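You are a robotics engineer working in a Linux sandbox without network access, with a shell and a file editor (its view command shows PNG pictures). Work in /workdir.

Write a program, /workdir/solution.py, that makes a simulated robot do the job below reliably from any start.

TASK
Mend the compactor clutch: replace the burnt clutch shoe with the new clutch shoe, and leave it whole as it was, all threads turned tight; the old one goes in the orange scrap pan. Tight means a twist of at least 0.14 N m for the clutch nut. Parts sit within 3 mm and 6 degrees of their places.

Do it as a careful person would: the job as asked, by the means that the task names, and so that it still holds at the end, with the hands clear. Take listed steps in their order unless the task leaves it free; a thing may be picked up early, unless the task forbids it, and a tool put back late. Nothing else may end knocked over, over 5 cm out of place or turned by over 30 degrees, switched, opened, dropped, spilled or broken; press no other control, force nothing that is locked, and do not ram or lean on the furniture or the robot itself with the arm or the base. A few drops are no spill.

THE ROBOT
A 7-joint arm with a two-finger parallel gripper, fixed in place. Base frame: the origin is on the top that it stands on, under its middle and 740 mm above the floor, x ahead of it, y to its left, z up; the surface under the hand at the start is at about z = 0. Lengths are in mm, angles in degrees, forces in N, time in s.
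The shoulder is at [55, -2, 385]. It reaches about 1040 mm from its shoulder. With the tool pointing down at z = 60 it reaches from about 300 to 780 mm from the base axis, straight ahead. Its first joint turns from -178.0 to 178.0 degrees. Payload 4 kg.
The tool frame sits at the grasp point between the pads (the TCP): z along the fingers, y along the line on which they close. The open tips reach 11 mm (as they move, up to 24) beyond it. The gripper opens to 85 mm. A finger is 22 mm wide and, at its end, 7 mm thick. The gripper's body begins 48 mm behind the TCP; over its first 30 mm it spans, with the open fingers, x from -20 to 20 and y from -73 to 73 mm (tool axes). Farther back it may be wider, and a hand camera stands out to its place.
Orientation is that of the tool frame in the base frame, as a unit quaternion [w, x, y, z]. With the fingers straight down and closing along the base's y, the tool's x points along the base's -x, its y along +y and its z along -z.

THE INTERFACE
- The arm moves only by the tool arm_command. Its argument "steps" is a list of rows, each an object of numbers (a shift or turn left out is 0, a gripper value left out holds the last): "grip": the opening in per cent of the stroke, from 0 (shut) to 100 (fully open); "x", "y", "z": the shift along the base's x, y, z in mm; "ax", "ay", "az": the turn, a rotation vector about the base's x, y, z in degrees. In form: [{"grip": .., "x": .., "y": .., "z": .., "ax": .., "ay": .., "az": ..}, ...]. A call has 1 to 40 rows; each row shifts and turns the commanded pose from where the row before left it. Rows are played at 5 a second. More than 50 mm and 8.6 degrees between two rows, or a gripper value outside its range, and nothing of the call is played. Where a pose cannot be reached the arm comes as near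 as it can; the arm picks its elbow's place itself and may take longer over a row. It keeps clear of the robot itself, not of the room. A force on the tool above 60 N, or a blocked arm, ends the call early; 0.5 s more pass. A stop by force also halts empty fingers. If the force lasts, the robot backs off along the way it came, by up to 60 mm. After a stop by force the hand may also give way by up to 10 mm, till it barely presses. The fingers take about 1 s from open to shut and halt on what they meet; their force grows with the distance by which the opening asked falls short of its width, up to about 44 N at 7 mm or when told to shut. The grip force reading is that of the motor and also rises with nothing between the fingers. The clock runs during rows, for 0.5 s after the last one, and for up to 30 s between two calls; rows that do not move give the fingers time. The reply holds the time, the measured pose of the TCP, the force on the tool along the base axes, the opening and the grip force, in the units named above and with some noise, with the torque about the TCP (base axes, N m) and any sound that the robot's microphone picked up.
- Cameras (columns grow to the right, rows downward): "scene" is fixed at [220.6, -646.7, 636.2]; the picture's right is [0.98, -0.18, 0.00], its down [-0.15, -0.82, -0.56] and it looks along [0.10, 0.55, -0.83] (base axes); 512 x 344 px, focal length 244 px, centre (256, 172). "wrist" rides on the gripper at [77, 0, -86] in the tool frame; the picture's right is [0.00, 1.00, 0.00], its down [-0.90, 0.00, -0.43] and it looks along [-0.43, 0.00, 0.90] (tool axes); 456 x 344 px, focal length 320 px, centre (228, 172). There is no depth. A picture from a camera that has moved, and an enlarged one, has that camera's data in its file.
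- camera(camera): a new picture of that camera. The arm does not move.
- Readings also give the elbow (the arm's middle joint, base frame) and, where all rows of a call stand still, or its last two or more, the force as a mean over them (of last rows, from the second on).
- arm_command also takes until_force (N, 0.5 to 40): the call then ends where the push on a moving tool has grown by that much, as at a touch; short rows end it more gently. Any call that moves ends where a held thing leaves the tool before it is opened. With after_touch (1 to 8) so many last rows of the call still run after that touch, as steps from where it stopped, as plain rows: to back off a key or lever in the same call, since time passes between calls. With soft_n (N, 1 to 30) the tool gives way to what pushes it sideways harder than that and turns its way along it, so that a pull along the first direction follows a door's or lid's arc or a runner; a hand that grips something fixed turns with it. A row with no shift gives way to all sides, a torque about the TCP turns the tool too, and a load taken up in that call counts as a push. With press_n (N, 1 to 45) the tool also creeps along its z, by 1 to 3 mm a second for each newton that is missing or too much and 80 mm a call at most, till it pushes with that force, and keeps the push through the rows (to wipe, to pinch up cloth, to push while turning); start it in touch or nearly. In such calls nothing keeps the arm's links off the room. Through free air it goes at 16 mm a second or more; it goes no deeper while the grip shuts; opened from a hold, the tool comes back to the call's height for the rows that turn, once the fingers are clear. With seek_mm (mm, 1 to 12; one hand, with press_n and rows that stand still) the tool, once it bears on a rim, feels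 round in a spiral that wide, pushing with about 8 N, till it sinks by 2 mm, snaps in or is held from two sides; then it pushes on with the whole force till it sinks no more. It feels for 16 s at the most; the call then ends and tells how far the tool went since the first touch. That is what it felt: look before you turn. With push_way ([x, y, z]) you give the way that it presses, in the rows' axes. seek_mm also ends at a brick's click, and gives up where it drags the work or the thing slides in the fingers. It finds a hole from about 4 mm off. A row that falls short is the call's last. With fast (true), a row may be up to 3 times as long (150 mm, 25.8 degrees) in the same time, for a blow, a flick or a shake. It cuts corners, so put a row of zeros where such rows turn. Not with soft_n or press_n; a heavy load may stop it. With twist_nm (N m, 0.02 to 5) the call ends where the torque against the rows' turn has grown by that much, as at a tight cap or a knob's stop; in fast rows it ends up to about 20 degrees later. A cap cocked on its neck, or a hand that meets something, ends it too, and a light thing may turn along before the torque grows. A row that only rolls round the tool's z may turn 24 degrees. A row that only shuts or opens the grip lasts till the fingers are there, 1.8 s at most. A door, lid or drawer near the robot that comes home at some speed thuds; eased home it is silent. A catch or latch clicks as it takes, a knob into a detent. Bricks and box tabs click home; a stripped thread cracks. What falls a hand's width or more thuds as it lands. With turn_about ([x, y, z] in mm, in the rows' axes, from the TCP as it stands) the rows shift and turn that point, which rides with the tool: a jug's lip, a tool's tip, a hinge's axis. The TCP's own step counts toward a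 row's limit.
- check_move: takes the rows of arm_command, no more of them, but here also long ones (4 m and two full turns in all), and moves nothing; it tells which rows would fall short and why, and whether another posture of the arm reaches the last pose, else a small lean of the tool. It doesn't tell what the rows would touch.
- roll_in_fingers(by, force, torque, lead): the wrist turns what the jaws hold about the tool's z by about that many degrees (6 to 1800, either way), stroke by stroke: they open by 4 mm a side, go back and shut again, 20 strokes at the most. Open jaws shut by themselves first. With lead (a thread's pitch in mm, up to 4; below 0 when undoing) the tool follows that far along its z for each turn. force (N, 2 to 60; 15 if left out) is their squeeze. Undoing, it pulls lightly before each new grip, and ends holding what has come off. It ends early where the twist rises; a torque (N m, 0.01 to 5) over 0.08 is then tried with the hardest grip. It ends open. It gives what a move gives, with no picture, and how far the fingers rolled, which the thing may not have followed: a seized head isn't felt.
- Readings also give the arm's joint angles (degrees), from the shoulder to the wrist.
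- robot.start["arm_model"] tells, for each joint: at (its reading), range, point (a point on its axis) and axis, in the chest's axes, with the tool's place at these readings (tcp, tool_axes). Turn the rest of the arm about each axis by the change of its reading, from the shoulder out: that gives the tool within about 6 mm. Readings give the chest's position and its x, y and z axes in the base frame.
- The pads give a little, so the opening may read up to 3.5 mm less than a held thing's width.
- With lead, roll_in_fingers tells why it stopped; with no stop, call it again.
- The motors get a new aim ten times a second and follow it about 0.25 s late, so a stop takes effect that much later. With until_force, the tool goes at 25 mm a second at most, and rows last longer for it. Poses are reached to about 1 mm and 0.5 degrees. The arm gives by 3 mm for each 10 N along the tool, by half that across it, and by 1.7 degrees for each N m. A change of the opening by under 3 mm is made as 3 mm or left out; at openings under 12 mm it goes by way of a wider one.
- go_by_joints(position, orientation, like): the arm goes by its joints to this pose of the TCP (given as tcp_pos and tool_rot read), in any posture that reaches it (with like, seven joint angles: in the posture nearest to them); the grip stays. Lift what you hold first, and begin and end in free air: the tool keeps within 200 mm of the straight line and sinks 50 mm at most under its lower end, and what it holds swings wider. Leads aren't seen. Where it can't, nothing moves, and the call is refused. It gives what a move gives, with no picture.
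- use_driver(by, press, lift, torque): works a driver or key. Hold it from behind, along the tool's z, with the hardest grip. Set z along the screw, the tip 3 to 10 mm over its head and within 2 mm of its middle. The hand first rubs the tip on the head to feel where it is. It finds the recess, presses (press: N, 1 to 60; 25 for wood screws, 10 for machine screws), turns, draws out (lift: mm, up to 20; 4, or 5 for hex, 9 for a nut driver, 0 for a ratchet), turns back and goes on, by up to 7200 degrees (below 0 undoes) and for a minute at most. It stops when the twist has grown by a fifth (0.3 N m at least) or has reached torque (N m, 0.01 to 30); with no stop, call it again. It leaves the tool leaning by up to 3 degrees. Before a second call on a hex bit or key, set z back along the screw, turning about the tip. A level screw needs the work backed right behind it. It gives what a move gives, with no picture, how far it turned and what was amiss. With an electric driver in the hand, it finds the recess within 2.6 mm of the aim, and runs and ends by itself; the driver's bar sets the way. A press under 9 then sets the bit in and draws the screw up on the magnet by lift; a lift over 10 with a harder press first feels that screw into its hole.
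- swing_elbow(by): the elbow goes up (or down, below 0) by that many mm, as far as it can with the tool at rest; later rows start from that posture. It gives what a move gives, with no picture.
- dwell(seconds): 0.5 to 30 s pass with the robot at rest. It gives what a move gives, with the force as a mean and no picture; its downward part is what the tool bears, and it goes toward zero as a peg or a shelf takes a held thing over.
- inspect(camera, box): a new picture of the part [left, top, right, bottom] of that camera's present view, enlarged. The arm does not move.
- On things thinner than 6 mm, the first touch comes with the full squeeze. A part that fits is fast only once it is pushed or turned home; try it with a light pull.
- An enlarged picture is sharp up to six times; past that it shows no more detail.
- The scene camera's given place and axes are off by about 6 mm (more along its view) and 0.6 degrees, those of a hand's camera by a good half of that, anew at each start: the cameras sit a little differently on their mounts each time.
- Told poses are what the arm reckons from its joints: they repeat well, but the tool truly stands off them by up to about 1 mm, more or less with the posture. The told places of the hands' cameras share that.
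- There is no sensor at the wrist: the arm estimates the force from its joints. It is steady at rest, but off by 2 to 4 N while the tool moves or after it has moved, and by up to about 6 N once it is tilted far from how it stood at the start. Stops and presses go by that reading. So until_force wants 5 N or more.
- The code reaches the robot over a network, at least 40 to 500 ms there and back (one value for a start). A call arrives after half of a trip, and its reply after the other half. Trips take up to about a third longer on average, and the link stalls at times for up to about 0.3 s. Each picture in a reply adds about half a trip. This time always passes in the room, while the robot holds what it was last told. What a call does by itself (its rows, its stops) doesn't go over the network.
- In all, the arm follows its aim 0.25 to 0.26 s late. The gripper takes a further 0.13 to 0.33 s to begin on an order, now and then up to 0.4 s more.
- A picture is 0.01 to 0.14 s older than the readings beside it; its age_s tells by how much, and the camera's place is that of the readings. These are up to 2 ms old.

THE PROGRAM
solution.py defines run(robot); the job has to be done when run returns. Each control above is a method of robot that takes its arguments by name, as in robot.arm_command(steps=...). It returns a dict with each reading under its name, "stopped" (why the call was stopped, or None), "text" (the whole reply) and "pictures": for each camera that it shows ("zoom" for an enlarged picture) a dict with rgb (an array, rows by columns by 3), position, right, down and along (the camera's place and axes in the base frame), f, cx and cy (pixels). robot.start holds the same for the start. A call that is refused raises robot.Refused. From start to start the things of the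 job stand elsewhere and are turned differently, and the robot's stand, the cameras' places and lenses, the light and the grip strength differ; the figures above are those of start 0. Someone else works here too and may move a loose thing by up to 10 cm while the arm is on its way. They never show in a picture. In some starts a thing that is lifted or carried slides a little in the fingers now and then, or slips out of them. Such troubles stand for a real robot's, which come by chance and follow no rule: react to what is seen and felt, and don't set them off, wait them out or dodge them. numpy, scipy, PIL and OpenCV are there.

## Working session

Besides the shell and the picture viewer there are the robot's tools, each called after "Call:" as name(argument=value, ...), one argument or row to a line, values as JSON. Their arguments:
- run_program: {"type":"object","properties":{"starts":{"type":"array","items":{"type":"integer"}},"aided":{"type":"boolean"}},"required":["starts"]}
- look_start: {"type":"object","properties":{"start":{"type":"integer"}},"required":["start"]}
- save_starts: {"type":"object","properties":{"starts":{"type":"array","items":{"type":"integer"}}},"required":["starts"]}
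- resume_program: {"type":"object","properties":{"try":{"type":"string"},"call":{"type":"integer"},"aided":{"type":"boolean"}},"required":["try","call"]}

Start 0 reads:
clock: 0.0
tcp_pos: [201.3, -413.3, 357.1]
tool_rot: [-0.002, -0.002, 1.0, -0.002]
force: [0.0, -0.1, 0.0]
torque: [0.01, 0.0, 0.0]
grip_width: 85.2
finger_force: 0.1
joint angles: [-68.6, 19.8, 3.4, 91.4, -0.9, 68.7, -107.6]
elbow: [107.0, -135.2, 779.8]
chest position: [-0.2, 0.1, 384.7]
chest axes: [[1.0, 0.0002, 0.0], [-0.0002, 1.0, 0.0], [0.0, 0.0, 1.0]]
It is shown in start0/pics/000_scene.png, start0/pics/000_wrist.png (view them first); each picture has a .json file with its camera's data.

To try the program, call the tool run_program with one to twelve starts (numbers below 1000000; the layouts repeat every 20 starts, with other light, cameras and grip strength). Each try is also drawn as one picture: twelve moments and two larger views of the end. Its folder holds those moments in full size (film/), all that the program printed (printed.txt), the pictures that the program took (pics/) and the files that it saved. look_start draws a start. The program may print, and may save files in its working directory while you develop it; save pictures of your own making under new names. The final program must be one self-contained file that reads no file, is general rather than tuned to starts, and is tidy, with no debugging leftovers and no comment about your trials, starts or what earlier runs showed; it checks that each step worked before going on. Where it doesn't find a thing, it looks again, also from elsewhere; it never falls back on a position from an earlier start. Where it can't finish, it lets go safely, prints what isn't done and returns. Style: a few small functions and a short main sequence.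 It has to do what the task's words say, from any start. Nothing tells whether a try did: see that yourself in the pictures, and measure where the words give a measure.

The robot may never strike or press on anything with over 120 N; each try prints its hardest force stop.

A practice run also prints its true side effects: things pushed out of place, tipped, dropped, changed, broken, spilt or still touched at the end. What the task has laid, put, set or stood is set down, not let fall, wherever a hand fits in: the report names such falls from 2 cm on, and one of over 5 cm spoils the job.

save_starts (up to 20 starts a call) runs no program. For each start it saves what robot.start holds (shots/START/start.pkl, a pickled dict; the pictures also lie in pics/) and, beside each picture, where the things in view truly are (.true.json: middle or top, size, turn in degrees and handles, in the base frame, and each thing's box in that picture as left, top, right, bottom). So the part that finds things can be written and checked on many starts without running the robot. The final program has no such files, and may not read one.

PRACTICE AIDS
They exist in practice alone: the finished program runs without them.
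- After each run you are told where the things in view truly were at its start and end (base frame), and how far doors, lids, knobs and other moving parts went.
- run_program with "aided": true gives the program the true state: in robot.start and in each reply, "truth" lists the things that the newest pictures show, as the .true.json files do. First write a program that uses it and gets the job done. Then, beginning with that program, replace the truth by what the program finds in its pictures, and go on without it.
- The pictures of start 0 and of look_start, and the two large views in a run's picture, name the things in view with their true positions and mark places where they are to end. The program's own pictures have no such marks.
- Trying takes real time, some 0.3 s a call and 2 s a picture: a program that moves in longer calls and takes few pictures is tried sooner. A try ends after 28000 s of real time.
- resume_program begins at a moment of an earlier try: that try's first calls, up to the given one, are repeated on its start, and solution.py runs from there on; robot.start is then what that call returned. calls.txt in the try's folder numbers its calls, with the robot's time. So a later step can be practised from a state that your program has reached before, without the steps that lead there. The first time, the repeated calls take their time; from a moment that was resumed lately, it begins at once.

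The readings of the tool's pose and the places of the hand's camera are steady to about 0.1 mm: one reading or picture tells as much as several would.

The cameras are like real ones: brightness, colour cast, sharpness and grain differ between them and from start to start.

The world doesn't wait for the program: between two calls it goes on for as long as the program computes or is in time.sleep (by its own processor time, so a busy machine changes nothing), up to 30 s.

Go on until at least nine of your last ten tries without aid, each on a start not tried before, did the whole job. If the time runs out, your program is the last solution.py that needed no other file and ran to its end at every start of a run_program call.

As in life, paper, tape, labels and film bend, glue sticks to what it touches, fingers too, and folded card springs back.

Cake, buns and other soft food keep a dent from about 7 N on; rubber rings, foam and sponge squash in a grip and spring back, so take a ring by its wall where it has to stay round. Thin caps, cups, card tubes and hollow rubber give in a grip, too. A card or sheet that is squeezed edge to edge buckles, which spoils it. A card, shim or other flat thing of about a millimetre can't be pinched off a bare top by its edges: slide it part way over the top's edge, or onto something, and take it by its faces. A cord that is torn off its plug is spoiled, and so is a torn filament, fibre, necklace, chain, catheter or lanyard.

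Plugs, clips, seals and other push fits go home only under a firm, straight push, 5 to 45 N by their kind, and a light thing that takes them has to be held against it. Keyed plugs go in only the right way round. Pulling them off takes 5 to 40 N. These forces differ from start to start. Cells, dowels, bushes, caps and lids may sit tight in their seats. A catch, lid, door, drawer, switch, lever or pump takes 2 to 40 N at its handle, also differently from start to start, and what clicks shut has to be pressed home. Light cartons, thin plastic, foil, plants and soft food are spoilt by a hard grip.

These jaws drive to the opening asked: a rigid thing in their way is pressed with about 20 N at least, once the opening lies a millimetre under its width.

```bash
cd /workdir; ls -laR . | head -50; cat start0/pics/*.json; nproc; free -g; python3 -c "import numpy, scipy, cv2, PIL; print(numpy.__version__, scipy.__version__, cv2.__version__, PIL.__version__)"
```

```text
.:
total 16
drwxr-xr-x  4 agent agent 4096 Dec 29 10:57 .
drwxr-xr-x 22 root  root  4096 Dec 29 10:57 ..
drwxr-xr-x  2 agent agent 4096 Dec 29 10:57 pics
drwxr-xr-x  3 agent agent 4096 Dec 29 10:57 start0

./pics:
total 8
drwxr-xr-x 2 agent agent 4096 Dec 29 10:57 .
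drwxr-xr-x 4 agent agent 4096 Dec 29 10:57 ..

./start0:
total 12
drwxr-xr-x 3 agent agent 4096 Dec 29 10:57 .
drwxr-xr-x 4 agent agent 4096 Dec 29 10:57 ..
drwxr-xr-x 2 agent agent 4096 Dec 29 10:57 pics

./start0/pics:
total 504
drwxr-xr-x 2 agent agent   4096 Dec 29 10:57 .
drwxr-xr-x 3 agent agent   4096 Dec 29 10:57 ..
-rw-r--r-- 1 agent agent    196 Jan  1  1970 000_scene.json
-rw-r--r-- 1 agent agent 279616 Jan  1  1970 000_scene.png
-rw-r--r-- 1 agent agent    195 Jan  1  1970 000_wrist.json
-rw-r--r-- 1 agent agent 214106 Jan  1  1970 000_wrist.png
{"position": [220.6, -646.7, 636.2], "right": [0.9832, -0.1826, 0.0], "down": [-0.1514, -0.8151, -0.5592], "along": [0.1021, 0.5498, -0.8291], "f": 244.5, "cx": 256.0, "cy": 172.0, "age_s": 0.094}{"position": [125.1, -414.3, 444.0], "right": [-0.0028, 1.0, -0.0037], "down": [0.9049, 0.0042, 0.4256], "along": [0.4256, -0.0022, -0.9049], "f": 319.8, "cx": 228.0, "cy": 172.0, "age_s": 0.086}2
               total        used        free      shared  buff/cache   available
Mem:               3           0           3           0           0           3
Swap:              0           0           0
2.3.5 1.16.1 4.12.0 12.3.0
```

View /workdir/start0/pics/000_scene.png

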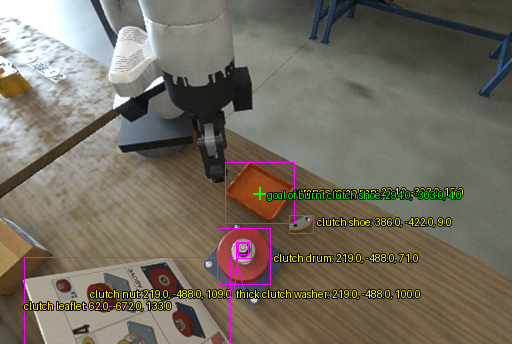

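View /workdir/start0/pics/000_wrist.png

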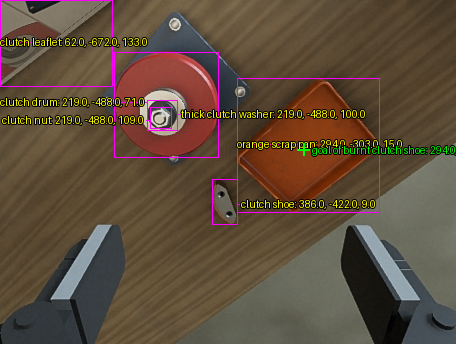

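Call:
save_starts(
  starts=[0,1,2,3,4,5,6,7,8,9,10,11,12,13,14,15,16,17,18,19],
)

```text
shots/0: start.pkl, pics/000_scene.true.json, pics/000_wrist.true.json
shots/1: start.pkl, pics/000_scene.true.json, pics/000_wrist.true.json
shots/2: start.pkl, pics/000_scene.true.json, pics/000_wrist.true.json
shots/3: start.pkl, pics/000_scene.true.json, pics/000_wrist.true.json
shots/4: start.pkl, pics/000_scene.true.json, pics/000_wrist.true.json
shots/5: start.pkl, pics/000_scene.true.json, pics/000_wrist.true.json
shots/6: start.pkl, pics/000_scene.true.json, pics/000_wrist.true.json
shots/7: start.pkl, pics/000_scene.true.json, pics/000_wrist.true.json
shots/8: start.pkl, pics/000_scene.true.json, pics/000_wrist.true.json
shots/9: start.pkl, pics/000_scene.true.json, pics/000_wrist.true.json
shots/10: start.pkl, pics/000_scene.true.json, pics/000_wrist.true.json
shots/11: start.pkl, pics/000_scene.true.json, pics/000_wrist.true.json
shots/12: start.pkl, pics/000_scene.true.json, pics/000_wrist.true.json
shots/13: start.pkl, pics/000_scene.true.json, pics/000_wrist.true.json
shots/14: start.pkl, pics/000_scene.true.json, pics/000_wrist.true.json
shots/15: start.pkl, pics/000_scene.true.json, pics/000_wrist.true.json
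shots/16: start.pkl, pics/000_scene.true.json, pics/000_wrist.true.json
shots/17: start.pkl, pics/000_scene.true.json, pics/000_wrist.true.json
shots/18: start.pkl, pics/000_scene.true.json, pics/000_wrist.true.json
shots/19: start.pkl, pics/000_scene.true.json, pics/000_wrist.true.json
```

```bash
cd /workdir; ls shots/0 shots/0/pics; cat shots/0/pics/*.true.json; echo; python3 -c "
import pickle
d=pickle.load(open('shots/0/start.pkl','rb'))
for k,v in d.items():
    if k=='pictures':
        for c,p in v.items(): print(c,{a:(b.shape if hasattr(b,'shape') else b) for a,b in p.items()})
    else: print(k,':',v)
"
```

```text
shots/0:
pics
start.pkl

shots/0/pics:
000_scene.json
000_scene.png
000_scene.true.json
000_wrist.json
000_wrist.png
000_wrist.true.json
{"time_s": 0.0, "things": [{"name": "clutch shoe", "centre": [386.0, -422.0, 9.0], "size": [28.0, 76.0, 18.0], "yaw": -71.0, "tilt": 0, "foot_top_z": [0.0, 18.0], "box": [289, 215, 313, 233]}, {"name": "clutch drum", "centre": [219.0, -488.0, 71.0], "size": [122.0, 122.0, 51.0], "yaw": 135.0, "tilt": 0, "foot_top_z": [45.0, 96.0], "box": [217, 228, 270, 284]}, {"name": "thick clutch washer", "centre": [219.0, -488.0, 100.0], "size": [32.0, 32.0, 8.0], "yaw": 135.0, "tilt": 0, "foot_top_z": [96.0, 104.0], "box": [236, 242, 251, 258]}, {"name": "clutch nut", "centre": [219.0, -488.0, 109.0], "size": [19.0, 22.0, 11.0], "yaw": 135.0, "tilt": 0, "foot_top_z": [104.0, 115.0], "box": [238, 243, 248, 254]}, {"name": "orange scrap pan", "top": [294.0, -303.0, 4.0], "size": [148.0, 118.0], "yaw": 135.0}, {"name": "orange scrap pan", "centre": [294.0, -303.0, 15.0], "size": [160.0, 130.0, 30.0], "yaw": 135.0, "tilt": 0, "foot_top_z": [0.0, 30.0], "box": [225, 162, 294, 223]}, {"name": "clutch leaflet", "centre": [62.0, -672.0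, 133.0], "size": [420.0, 193.0, 265.0], "yaw": 122.0, "tilt": 0, "foot_top_z": [0.0, 265.0], "box": [24, 257, 230, 344]}]}{"time_s": 0.0, "things": [{"name": "clutch shoe", "centre": [386.0, -422.0, 9.0], "size": [28.0, 76.0, 18.0], "yaw": -71.0, "tilt": 0, "foot_top_z": [0.0, 18.0], "box": [212, 179, 237, 224]}, {"name": "clutch drum", "centre": [219.0, -488.0, 71.0], "size": [122.0, 122.0, 51.0], "yaw": 135.0, "tilt": 0, "foot_top_z": [45.0, 96.0], "box": [114, 52, 218, 157]}, {"name": "thick clutch washer", "centre": [219.0, -488.0, 100.0], "size": [32.0, 32.0, 8.0], "yaw": 135.0, "tilt": 0, "foot_top_z": [96.0, 104.0], "box": [147, 100, 177, 130]}, {"name": "clutch nut", "centre": [219.0, -488.0, 109.0], "size": [19.0, 22.0, 11.0], "yaw": 135.0, "tilt": 0, "foot_top_z": [104.0, 115.0], "box": [150, 107, 171, 128]}, {"name": "orange scrap pan", "top": [294.0, -303.0, 4.0], "size": [148.0, 118.0], "yaw": 135.0}, {"name": "orange scrap pan", "centre": [294.0, -303.0, 15.0], "size": [160.0, 130.0, 30.0], "yaw": 135.0, "tilt": 0, "foot_top_z": [0.0, 30.0], "box": [237, 78, 379, 212]}, {"name": "clutch leaflet", "centre": [62.0, -672.0, 133.0], "size": [420.0, 193.0, 265.0], "yaw": 122.0, "tilt": 0, "foot_top_z": [0.0, 265.0], "box": [0, 0, 112, 86]}]}
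stopped : None
text : clock: 0.0
tcp_pos: [201.3, -413.3, 357.1]
tool_rot: [-0.002, -0.002, 1.0, -0.002]
force: [0.0, -0.1, 0.0]
torque: [0.01, 0.0, 0.0]
grip_width: 85.2
finger_force: 0.1
joint angles: [-68.6, 19.8, 3.4, 91.4, -0.9, 68.7, -107.6]
elbow: [107.0, -135.2, 779.8]
chest position: [-0.2, 0.1, 384.7]
chest axes: [[1.0, 0.0002, 0.0], [-0.0002, 1.0, 0.0], [0.0, 0.0, 1.0]]
clock : 0.0
tcp_pos : [201.3, -413.3, 357.1]
tool_rot : [-0.002, -0.002, 1.0, -0.002]
force : [0.0, -0.1, 0.0]
torque : [0.01, 0.0, 0.0]
grip_width : 85.2
finger_force : 0.1
joint angles : [-68.6, 19.8, 3.4, 91.4, -0.9, 68.7, -107.6]
elbow : [107.0, -135.2, 779.8]
chest position : [-0.2, 0.1, 384.7]
chest axes : [[1.0, 0.0002, 0.0], [-0.0002, 1.0, 0.0], [0.0, 0.0, 1.0]]
scene {'position': (3,), 'right': (3,), 'down': (3,), 'along': (3,), 'f': 244.5, 'cx': 256.0, 'cy': 172.0, 'age_s': 0.094, 'rgb': (344, 512, 3)}
wrist {'position': (3,), 'right': (3,), 'down': (3,), 'along': (3,), 'f': 319.8, 'cx': 228.0, 'cy': 172.0, 'age_s': 0.086, 'rgb': (344, 456, 3)}
arm_model : {'at': [-68.64, 19.84, 3.4, 91.44, -0.86, 68.65, -107.61], 'range': [[-175.0, 175.0], [-126.0, 126.0], [-175.0, 175.0], [2.0, 145.0], [-175.0, 175.0], [-117.0, 117.0], [-175.0, 175.0]], 'point': [[60.0, 0.0, -128.3], [55.0, -2.0, 0.0], [75.1, -70.8, 197.9], [107.1, -135.3, 395.7], [172.3, -318.4, 320.0], [202.5, -412.4, 281.6], [201.8, -412.9, 114.2]], 'axis': [[0.0, 0.0, 1.0], [0.9313, 0.3643, 0.0], [-0.1237, 0.3161, -0.9406], [0.95, 0.3117, -0.0201], [-0.2837, 0.8878, 0.3624], [0.9518, 0.3066, -0.0062], [0.0053, 0.0035, 1.0]], 'slides': [False, False, False, False, False, False, False], 'tcp': [201.1, -413.4, -27.9], 'tool_axes': [[-1.0, -0.0043, 0.0053], [-0.0043, 1.0, -0.0035], [-0.0053, -0.0035, -1.0]]}
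```

```bash
cd /workdir; mkdir -p dev; python3 -c "
import pickle, json, numpy as np
from PIL import Image
for s in range(20):
    d=pickle.load(open(f'shots/{s}/start.pkl','rb'))
    print('---',s,d['tcp_pos'],d['tool_rot'],d['joint angles'], 'scene',d['pictures']['scene']['position'], d['pictures']['scene']['f'],d['pictures']['wrist']['f'])
    seen={}
    for c in ['scene','wrist']:
        for t in json.load(open(f'shots/{s}/pics/000_{c}.true.json'))['things']:
            if 'centre' in t: seen.setdefault(t['name'],[t,[]])[1].append(c[0])
    for n,(t,c) in seen.items(): print('   ',n,t['centre'],t['size'],t['yaw'],t['tilt'],''.join(c))
for k in range(4):
    im=Image.new('RGB',(968*2,344*3))
    for i in range(5):
        s=k*5+i
        d=pickle.load(open(f'shots/{s}/start.pkl','rb'))
        im.paste(Image.fromarray(d['pictures']['scene']['rgb']),((i%2)*968,(i//2)*344))
        im.paste(Image.fromarray(d['pictures']['wrist']['rgb']),((i%2)*968+512,(i//2)*344))
    im.save(f'dev/m{k}.png')
"
```

```text
--- 0 [201.3, -413.3, 357.1] [-0.002, -0.002, 1.0, -0.002] [-68.6, 19.8, 3.4, 91.4, -0.9, 68.7, -107.6] scene [ 220.6 -646.7  636.2] 244.5 319.8
    clutch shoe [386.0, -422.0, 9.0] [28.0, 76.0, 18.0] -71.0 0 sw
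    clutch drum [219.0, -488.0, 71.0] [122.0, 122.0, 51.0] 135.0 0 sw
    thick clutch washer [219.0, -488.0, 100.0] [32.0, 32.0, 8.0] 135.0 0 sw
    clutch nut [219.0, -488.0, 109.0] [19.0, 22.0, 11.0] 135.0 0 sw
    orange scrap pan [294.0, -303.0, 15.0] [160.0, 130.0, 30.0] 135.0 0 sw
    clutch leaflet [62.0, -672.0, 133.0] [420.0, 193.0, 265.0] 122.0 0 sw
--- 1 [515.6, 194.1, 331.7] [0.0, 0.0, 1.0, 0.001] [-0.1, 34.2, -39.2, 81.3, 21.9, 72.2, 139.0] scene [  54.6 -648.1  798.1] 248.9 319.8
    clutch shoe [526.0, 129.0, 9.0] [28.0, 76.0, 18.0] -94.0 0 sw
    clutch drum [450.0, 240.0, 71.0] [122.0, 122.0, 51.0] 0.0 0 sw
    thick clutch washer [450.0, 240.0, 100.0] [32.0, 32.0, 8.0] 0.0 0 sw
    clutch nut [450.0, 240.0, 109.0] [19.0, 22.0, 11.0] 0.0 0 sw
    orange scrap pan [680.0, 260.0, 15.0] [160.0, 130.0, 30.0] 0.0 0 sw
    clutch leaflet [417.0, 475.0, 133.0] [420.0, 193.0, 265.0] 9.0 0 sw
--- 2 [0.6, -459.9, 373.4] [0.0, 0.0, 1.0, -0.001] [-95.4, 22.6, 3.2, 84.1, -1.3, 73.3, -81.3] scene [ 398.5 -646.5  636.7] 211.5 319.8
    clutch shoe [415.0, -166.0, 9.0] [28.0, 76.0, 18.0] 41.0 0 sw
    clutch drum [325.0, -382.0, 71.0] [122.0, 122.0, 51.0] 135.0 0 sw
    thick clutch washer [325.0, -382.0, 100.0] [32.0, 32.0, 8.0] 135.0 0 sw
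    clutch nut [325.0, -382.0, 109.0] [19.0, 22.0, 11.0] 135.0 0 sw
    clutch leaflet [122.0, -526.0, 133.0] [420.0, 193.0, 265.0] 132.0 0 sw
--- 3 [471.2, -270.5, 376.8] [0.0, 0.0, 1.0, 0.0] [-15.9, 27.6, 28.6, 78.3, -13.1, 77.4, -135.4] scene [ 401.3 -645.6  636.8] 171.6 319.8
    clutch shoe [198.0, -207.0, 9.0] [28.0, 76.0, 18.0] -81.0 0 sw
    clutch drum [184.0, -453.0, 71.0] [122.0, 122.0, 51.0] 135.0 0 sw
    thick clutch washer [184.0, -453.0, 100.0] [32.0, 32.0, 8.0] 135.0 0 sw
    clutch nut [184.0, -453.0, 109.0] [19.0, 22.0, 11.0] 135.0 0 sw
--- 4 [-46.7, 431.8, 365.5] [0.0, 0.0, 1.0, 0.0] [96.1, 21.2, -10.9, 88.3, 4.2, 70.9, 72.4] scene [398.3 499.1 795.6] 215.0 319.8
    clutch shoe [558.0, 488.0, 9.0] [28.0, 76.0, 18.0] -45.0 0 sw
    clutch drum [290.0, 417.0, 71.0] [122.0, 122.0, 51.0] 45.0 0 sw
    thick clutch washer [290.0, 417.0, 100.0] [32.0, 32.0, 8.0] 45.0 0 sw
    clutch nut [290.0, 417.0, 109.0] [19.0, 22.0, 11.0] 45.0 0 sw
    clutch leaflet [70.0, 570.0, 133.0] [420.0, 193.0, 265.0] 48.0 0 sw
    bearings box [-293.0, 293.0, 50.0] [120.0, 100.0, 100.0] 55.0 0 sw
--- 5 [431.1, -329.8, 391.6] [0.0, 0.0, 1.0, -0.001] [-33.7, 26.5, 13.2, 74.9, -5.9, 79.1, -133.4] scene [223.8 497.1 797.8] 245.3 319.8
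    clutch shoe [562.0, -172.0, 9.0] [28.0, 76.0, 18.0] -55.0 0 sw
    clutch drum [500.0, -10.0, 71.0] [122.0, 122.0, 51.0] 0.0 0 sw
    thick clutch washer [500.0, -10.0, 100.0] [32.0, 32.0, 8.0] 0.0 0 sw
--- 6 [463.6, -283.9, 364.4] [0.001, 0.0, 1.0, -0.001] [-19.5, 27.8, 25.5, 79.6, -12.0, 75.1, -134.5] scene [ 399.2 -498.3  635.6] 211.5 319.8
    clutch shoe [265.0, -300.0, 9.0] [28.0, 76.0, 18.0] -86.0 0 sw
    clutch drum [290.0, -488.0, 71.0] [122.0, 122.0, 51.0] 135.0 0 sw
    thick clutch washer [290.0, -488.0, 100.0] [32.0, 32.0, 8.0] 135.0 0 sw
    clutch nut [290.0, -488.0, 109.0] [19.0, 22.0, 11.0] 135.0 0 sw
--- 7 [526.5, -133.8, 364.4] [0.0, -0.001, 1.0, 0.0] [14.1, 31.4, 50.6, 81.9, -24.3, 78.1, -142.7] scene [  54.  -649.8  636.8] 194.7 319.8
    clutch shoe [466.0, -132.0, 9.0] [28.0, 76.0, 18.0] 28.0 0 sw
    clutch drum [361.0, -346.0, 71.0] [122.0, 122.0, 51.0] 135.0 0 sw
    thick clutch washer [361.0, -346.0, 100.0] [32.0, 32.0, 8.0] 135.0 0 sw
--- 8 [195.8, 421.4, 405.1] [0.0, 0.0, 1.0, 0.001] [68.6, 19.0, -4.7, 83.7, 1.5, 77.4, 106.7] scene [400.5 645.9 797.1] 266.2 319.8
    clutch shoe [618.0, 81.0, 9.0] [28.0, 76.0, 18.0] 95.0 0 sw
    clutch drum [450.0, 240.0, 71.0] [122.0, 122.0, 51.0] 0.0 0 sw
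    thick clutch washer [450.0, 240.0, 100.0] [32.0, 32.0, 8.0] 0.0 0 sw
--- 9 [444.8, -312.2, 402.8] [0.0, 0.0, 1.0, 0.0] [-27.3, 26.4, 19.7, 73.7, -8.7, 81.3, -133.6] scene [ 52.8 497.8 796.4] 191.7 319.8
    clutch shoe [426.0, -126.0, 9.0] [28.0, 76.0, 18.0] -156.0 0 sw
    clutch drum [361.0, -346.0, 71.0] [122.0, 122.0, 51.0] 135.0 0 sw
    thick clutch washer [361.0, -346.0, 100.0] [32.0, 32.0, 8.0] 135.0 0 sw
    clutch nut [361.0, -346.0, 109.0] [19.0, 22.0, 11.0] 135.0 0 sw
--- 10 [312.0, 285.1, 318.6] [0.0, -0.001, 1.0, 0.0] [42.4, 15.7, -7.5, 105.5, 2.4, 59.0, 129.2] scene [400.1 645.1 637.9] 238.3 319.8
    clutch shoe [456.0, 283.0, 9.0] [28.0, 76.0, 18.0] 67.0 0 sw
    clutch drum [500.0, 190.0, 71.0] [122.0, 122.0, 51.0] 0.0 0 sw
    thick clutch washer [500.0, 190.0, 100.0] [32.0, 32.0, 8.0] 0.0 0 sw
    clutch nut [500.0, 190.0, 109.0] [19.0, 22.0, 11.0] 0.0 0 sw
    clutch leaflet [567.0, 429.0, 133.0] [420.0, 193.0, 265.0] 1.0 0 sw
--- 11 [420.0, 186.7, 378.5] [0.0, -0.001, 1.0, 0.0] [-1.6, 19.2, -39.1, 93.2, 12.6, 72.0, 140.2] scene [ 219.5 -496.3  796.6] 212.4 319.8
    clutch shoe [605.0, 32.0, 9.0] [28.0, 76.0, 18.0] 56.0 0 sw
    clutch drum [500.0, 190.0, 71.0] [122.0, 122.0, 51.0] 0.0 0 sw
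    thick clutch washer [500.0, 190.0, 100.0] [32.0, 32.0, 8.0] 0.0 0 sw
    clutch nut [500.0, 190.0, 109.0] [19.0, 22.0, 11.0] 0.0 0 sw
    clutch leaflet [537.0, 406.0, 133.0] [420.0, 193.0, 265.0] -1.0 0 sw
--- 12 [-44.2, -459.5, 311.8] [0.0, 0.0, 1.0, 0.0] [-100.6, 26.6, 3.5, 89.7, -1.8, 63.7, -75.4] scene [ 397.9 -648.2  796. ] 247.9 319.8
    clutch shoe [251.0, -240.0, 9.0] [28.0, 76.0, 18.0] 115.0 0 sw
    clutch drum [255.0, -452.0, 71.0] [122.0, 122.0, 51.0] 135.0 0 sw
    thick clutch washer [255.0, -452.0, 100.0] [32.0, 32.0, 8.0] 135.0 0 sw
    clutch nut [255.0, -452.0, 109.0] [19.0, 22.0, 11.0] 135.0 0 sw
    clutch leaflet [5.0, -579.0, 133.0] [420.0, 193.0, 265.0] 139.0 0 sw
    orange scrap pan [78.0, -304.0, 15.0] [160.0, 130.0, 30.0] 135.0 0 sw
    drive belt box [-329.0, -329.0, 35.0] [180.0, 110.0, 70.0] 139.0 0 sw
--- 13 [230.0, -398.3, 367.7] [0.0, -0.001, 1.0, 0.0] [-64.4, 18.9, 3.7, 90.7, -1.3, 70.4, -111.6] scene [ 397.5 -501.3  636. ] 221.8 319.8
    clutch shoe [268.0, -210.0, 9.0] [28.0, 76.0, 18.0] 98.0 0 sw
    clutch drum [255.0, -382.0, 71.0] [122.0, 122.0, 51.0] 135.0 0 sw
    thick clutch washer [255.0, -382.0, 100.0] [32.0, 32.0, 8.0] 135.0 0 sw
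    clutch nut [255.0, -382.0, 109.0] [19.0, 22.0, 11.0] 135.0 0 sw
    clutch leaflet [37.0, -495.0, 133.0] [420.0, 193.0, 265.0] 131.0 0 sw
    orange scrap pan [78.0, -233.0, 15.0] [160.0, 130.0, 30.0] 135.0 0 sw
--- 14 [317.4, -294.3, 344.4] [0.0, 0.0, 1.0, 0.0] [-46.2, 14.8, 3.6, 101.1, -1.0, 64.1, -129.9] scene [ 220.6 -646.6  636.4] 237.9 319.8
    clutch shoe [330.0, -229.0, 9.0] [28.0, 76.0, 18.0] 41.0 0 sw
    clutch drum [255.0, -382.0, 71.0] [122.0, 122.0, 51.0] 135.0 0 sw
    thick clutch washer [255.0, -382.0, 100.0] [32.0, 32.0, 8.0] 135.0 0 sw
    clutch nut [255.0, -382.0, 109.0] [19.0, 22.0, 11.0] 135.0 0 sw
    orange scrap pan [78.0, -233.0, 15.0] [160.0, 130.0, 30.0] 135.0 0 sw
    clutch leaflet [102.0, -561.0, 133.0] [420.0, 193.0, 265.0] 135.0 0 sw
--- 15 [542.9, -28.4, 368.6] [0.001, 0.0, 1.0, 0.0] [23.0, 29.1, 43.1, 81.7, -20.0, 76.9, -159.0] scene [ 220.5 -495.   638. ] 217.9 319.8
    clutch shoe [586.0, 61.0, 9.0] [28.0, 76.0, 18.0] 57.0 0 sw
    clutch drum [500.0, 190.0, 71.0] [122.0, 122.0, 51.0] 0.0 0 sw
    thick clutch washer [500.0, 190.0, 100.0] [32.0, 32.0, 8.0] 0.0 0 sw
    clutch nut [500.0, 190.0, 109.0] [19.0, 22.0, 11.0] 0.0 0 sw
--- 16 [88.7, -451.3, 360.2] [0.0, -0.001, 1.0, 0.0] [-83.8, 21.7, 4.1, 88.0, -1.6, 70.4, -91.9] scene [ 398.3 -646.4  636.8] 214.3 319.8
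    clutch shoe [307.0, -210.0, 9.0] [28.0, 76.0, 18.0] -145.0 0 sw
    clutch drum [219.0, -417.0, 71.0] [122.0, 122.0, 51.0] 135.0 0 sw
    thick clutch washer [219.0, -417.0, 100.0] [32.0, 32.0, 8.0] 135.0 0 sw
    clutch nut [219.0, -417.0, 109.0] [19.0, 22.0, 11.0] 135.0 0 sw
    clutch leaflet [-37.0, -552.0, 133.0] [420.0, 193.0, 265.0] 129.0 0 sw
    orange scrap pan [42.0, -269.0, 15.0] [160.0, 130.0, 30.0] 135.0 0 sw
--- 17 [3.7, 459.7, 345.0] [0.0, 0.0, 1.0, 0.001] [92.7, 24.1, -6.2, 87.5, 2.8, 68.5, 80.7] scene [397.6 648.2 636.2] 192.7 319.8
    clutch shoe [509.0, 357.0, 9.0] [28.0, 76.0, 18.0] 158.0 0 sw
    clutch drum [290.0, 417.0, 71.0] [122.0, 122.0, 51.0] 45.0 0 sw
    thick clutch washer [290.0, 417.0, 100.0] [32.0, 32.0, 8.0] 45.0 0 sw
    clutch nut [290.0, 417.0, 109.0] [19.0, 22.0, 11.0] 45.0 0 sw
    clutch leaflet [156.0, 592.0, 133.0] [420.0, 193.0, 265.0] 39.0 0 sw
--- 18 [-19.8, -459.4, 364.0] [0.0, -0.001, 1.0, 0.0] [-98.3, 23.4, 2.5, 84.6, -1.1, 72.0, -79.0] scene [ 217.7 -650.1  795.8] 209.2 319.8
    clutch shoe [194.0, -239.0, 9.0] [28.0, 76.0, 18.0] -79.0 0 sw
    clutch drum [184.0, -382.0, 71.0] [122.0, 122.0, 51.0] 135.0 0 sw
    thick clutch washer [184.0, -382.0, 100.0] [32.0, 32.0, 8.0] 135.0 0 sw
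    clutch nut [184.0, -382.0, 109.0] [19.0, 22.0, 11.0] 135.0 0 sw
    clutch leaflet [65.0, -567.0, 133.0] [420.0, 193.0, 265.0] 131.0 0 sw
    orange scrap pan [7.0, -233.0, 15.0] [160.0, 130.0, 30.0] 135.0 0 sw
--- 19 [445.5, -311.4, 359.3] [0.0, -0.001, 1.0, -0.001] [-29.0, 27.6, 16.2, 79.6, -7.6, 73.8, -134.4] scene [400.6 495.6 797.4] 222.7 319.8
    clutch shoe [668.0, -140.0, 9.0] [28.0, 76.0, 18.0] -35.0 0 sw
    clutch drum [500.0, 90.0, 71.0] [122.0, 122.0, 51.0] 0.0 0 sw
    thick clutch washer [500.0, 90.0, 100.0] [32.0, 32.0, 8.0] 0.0 0 sw
```

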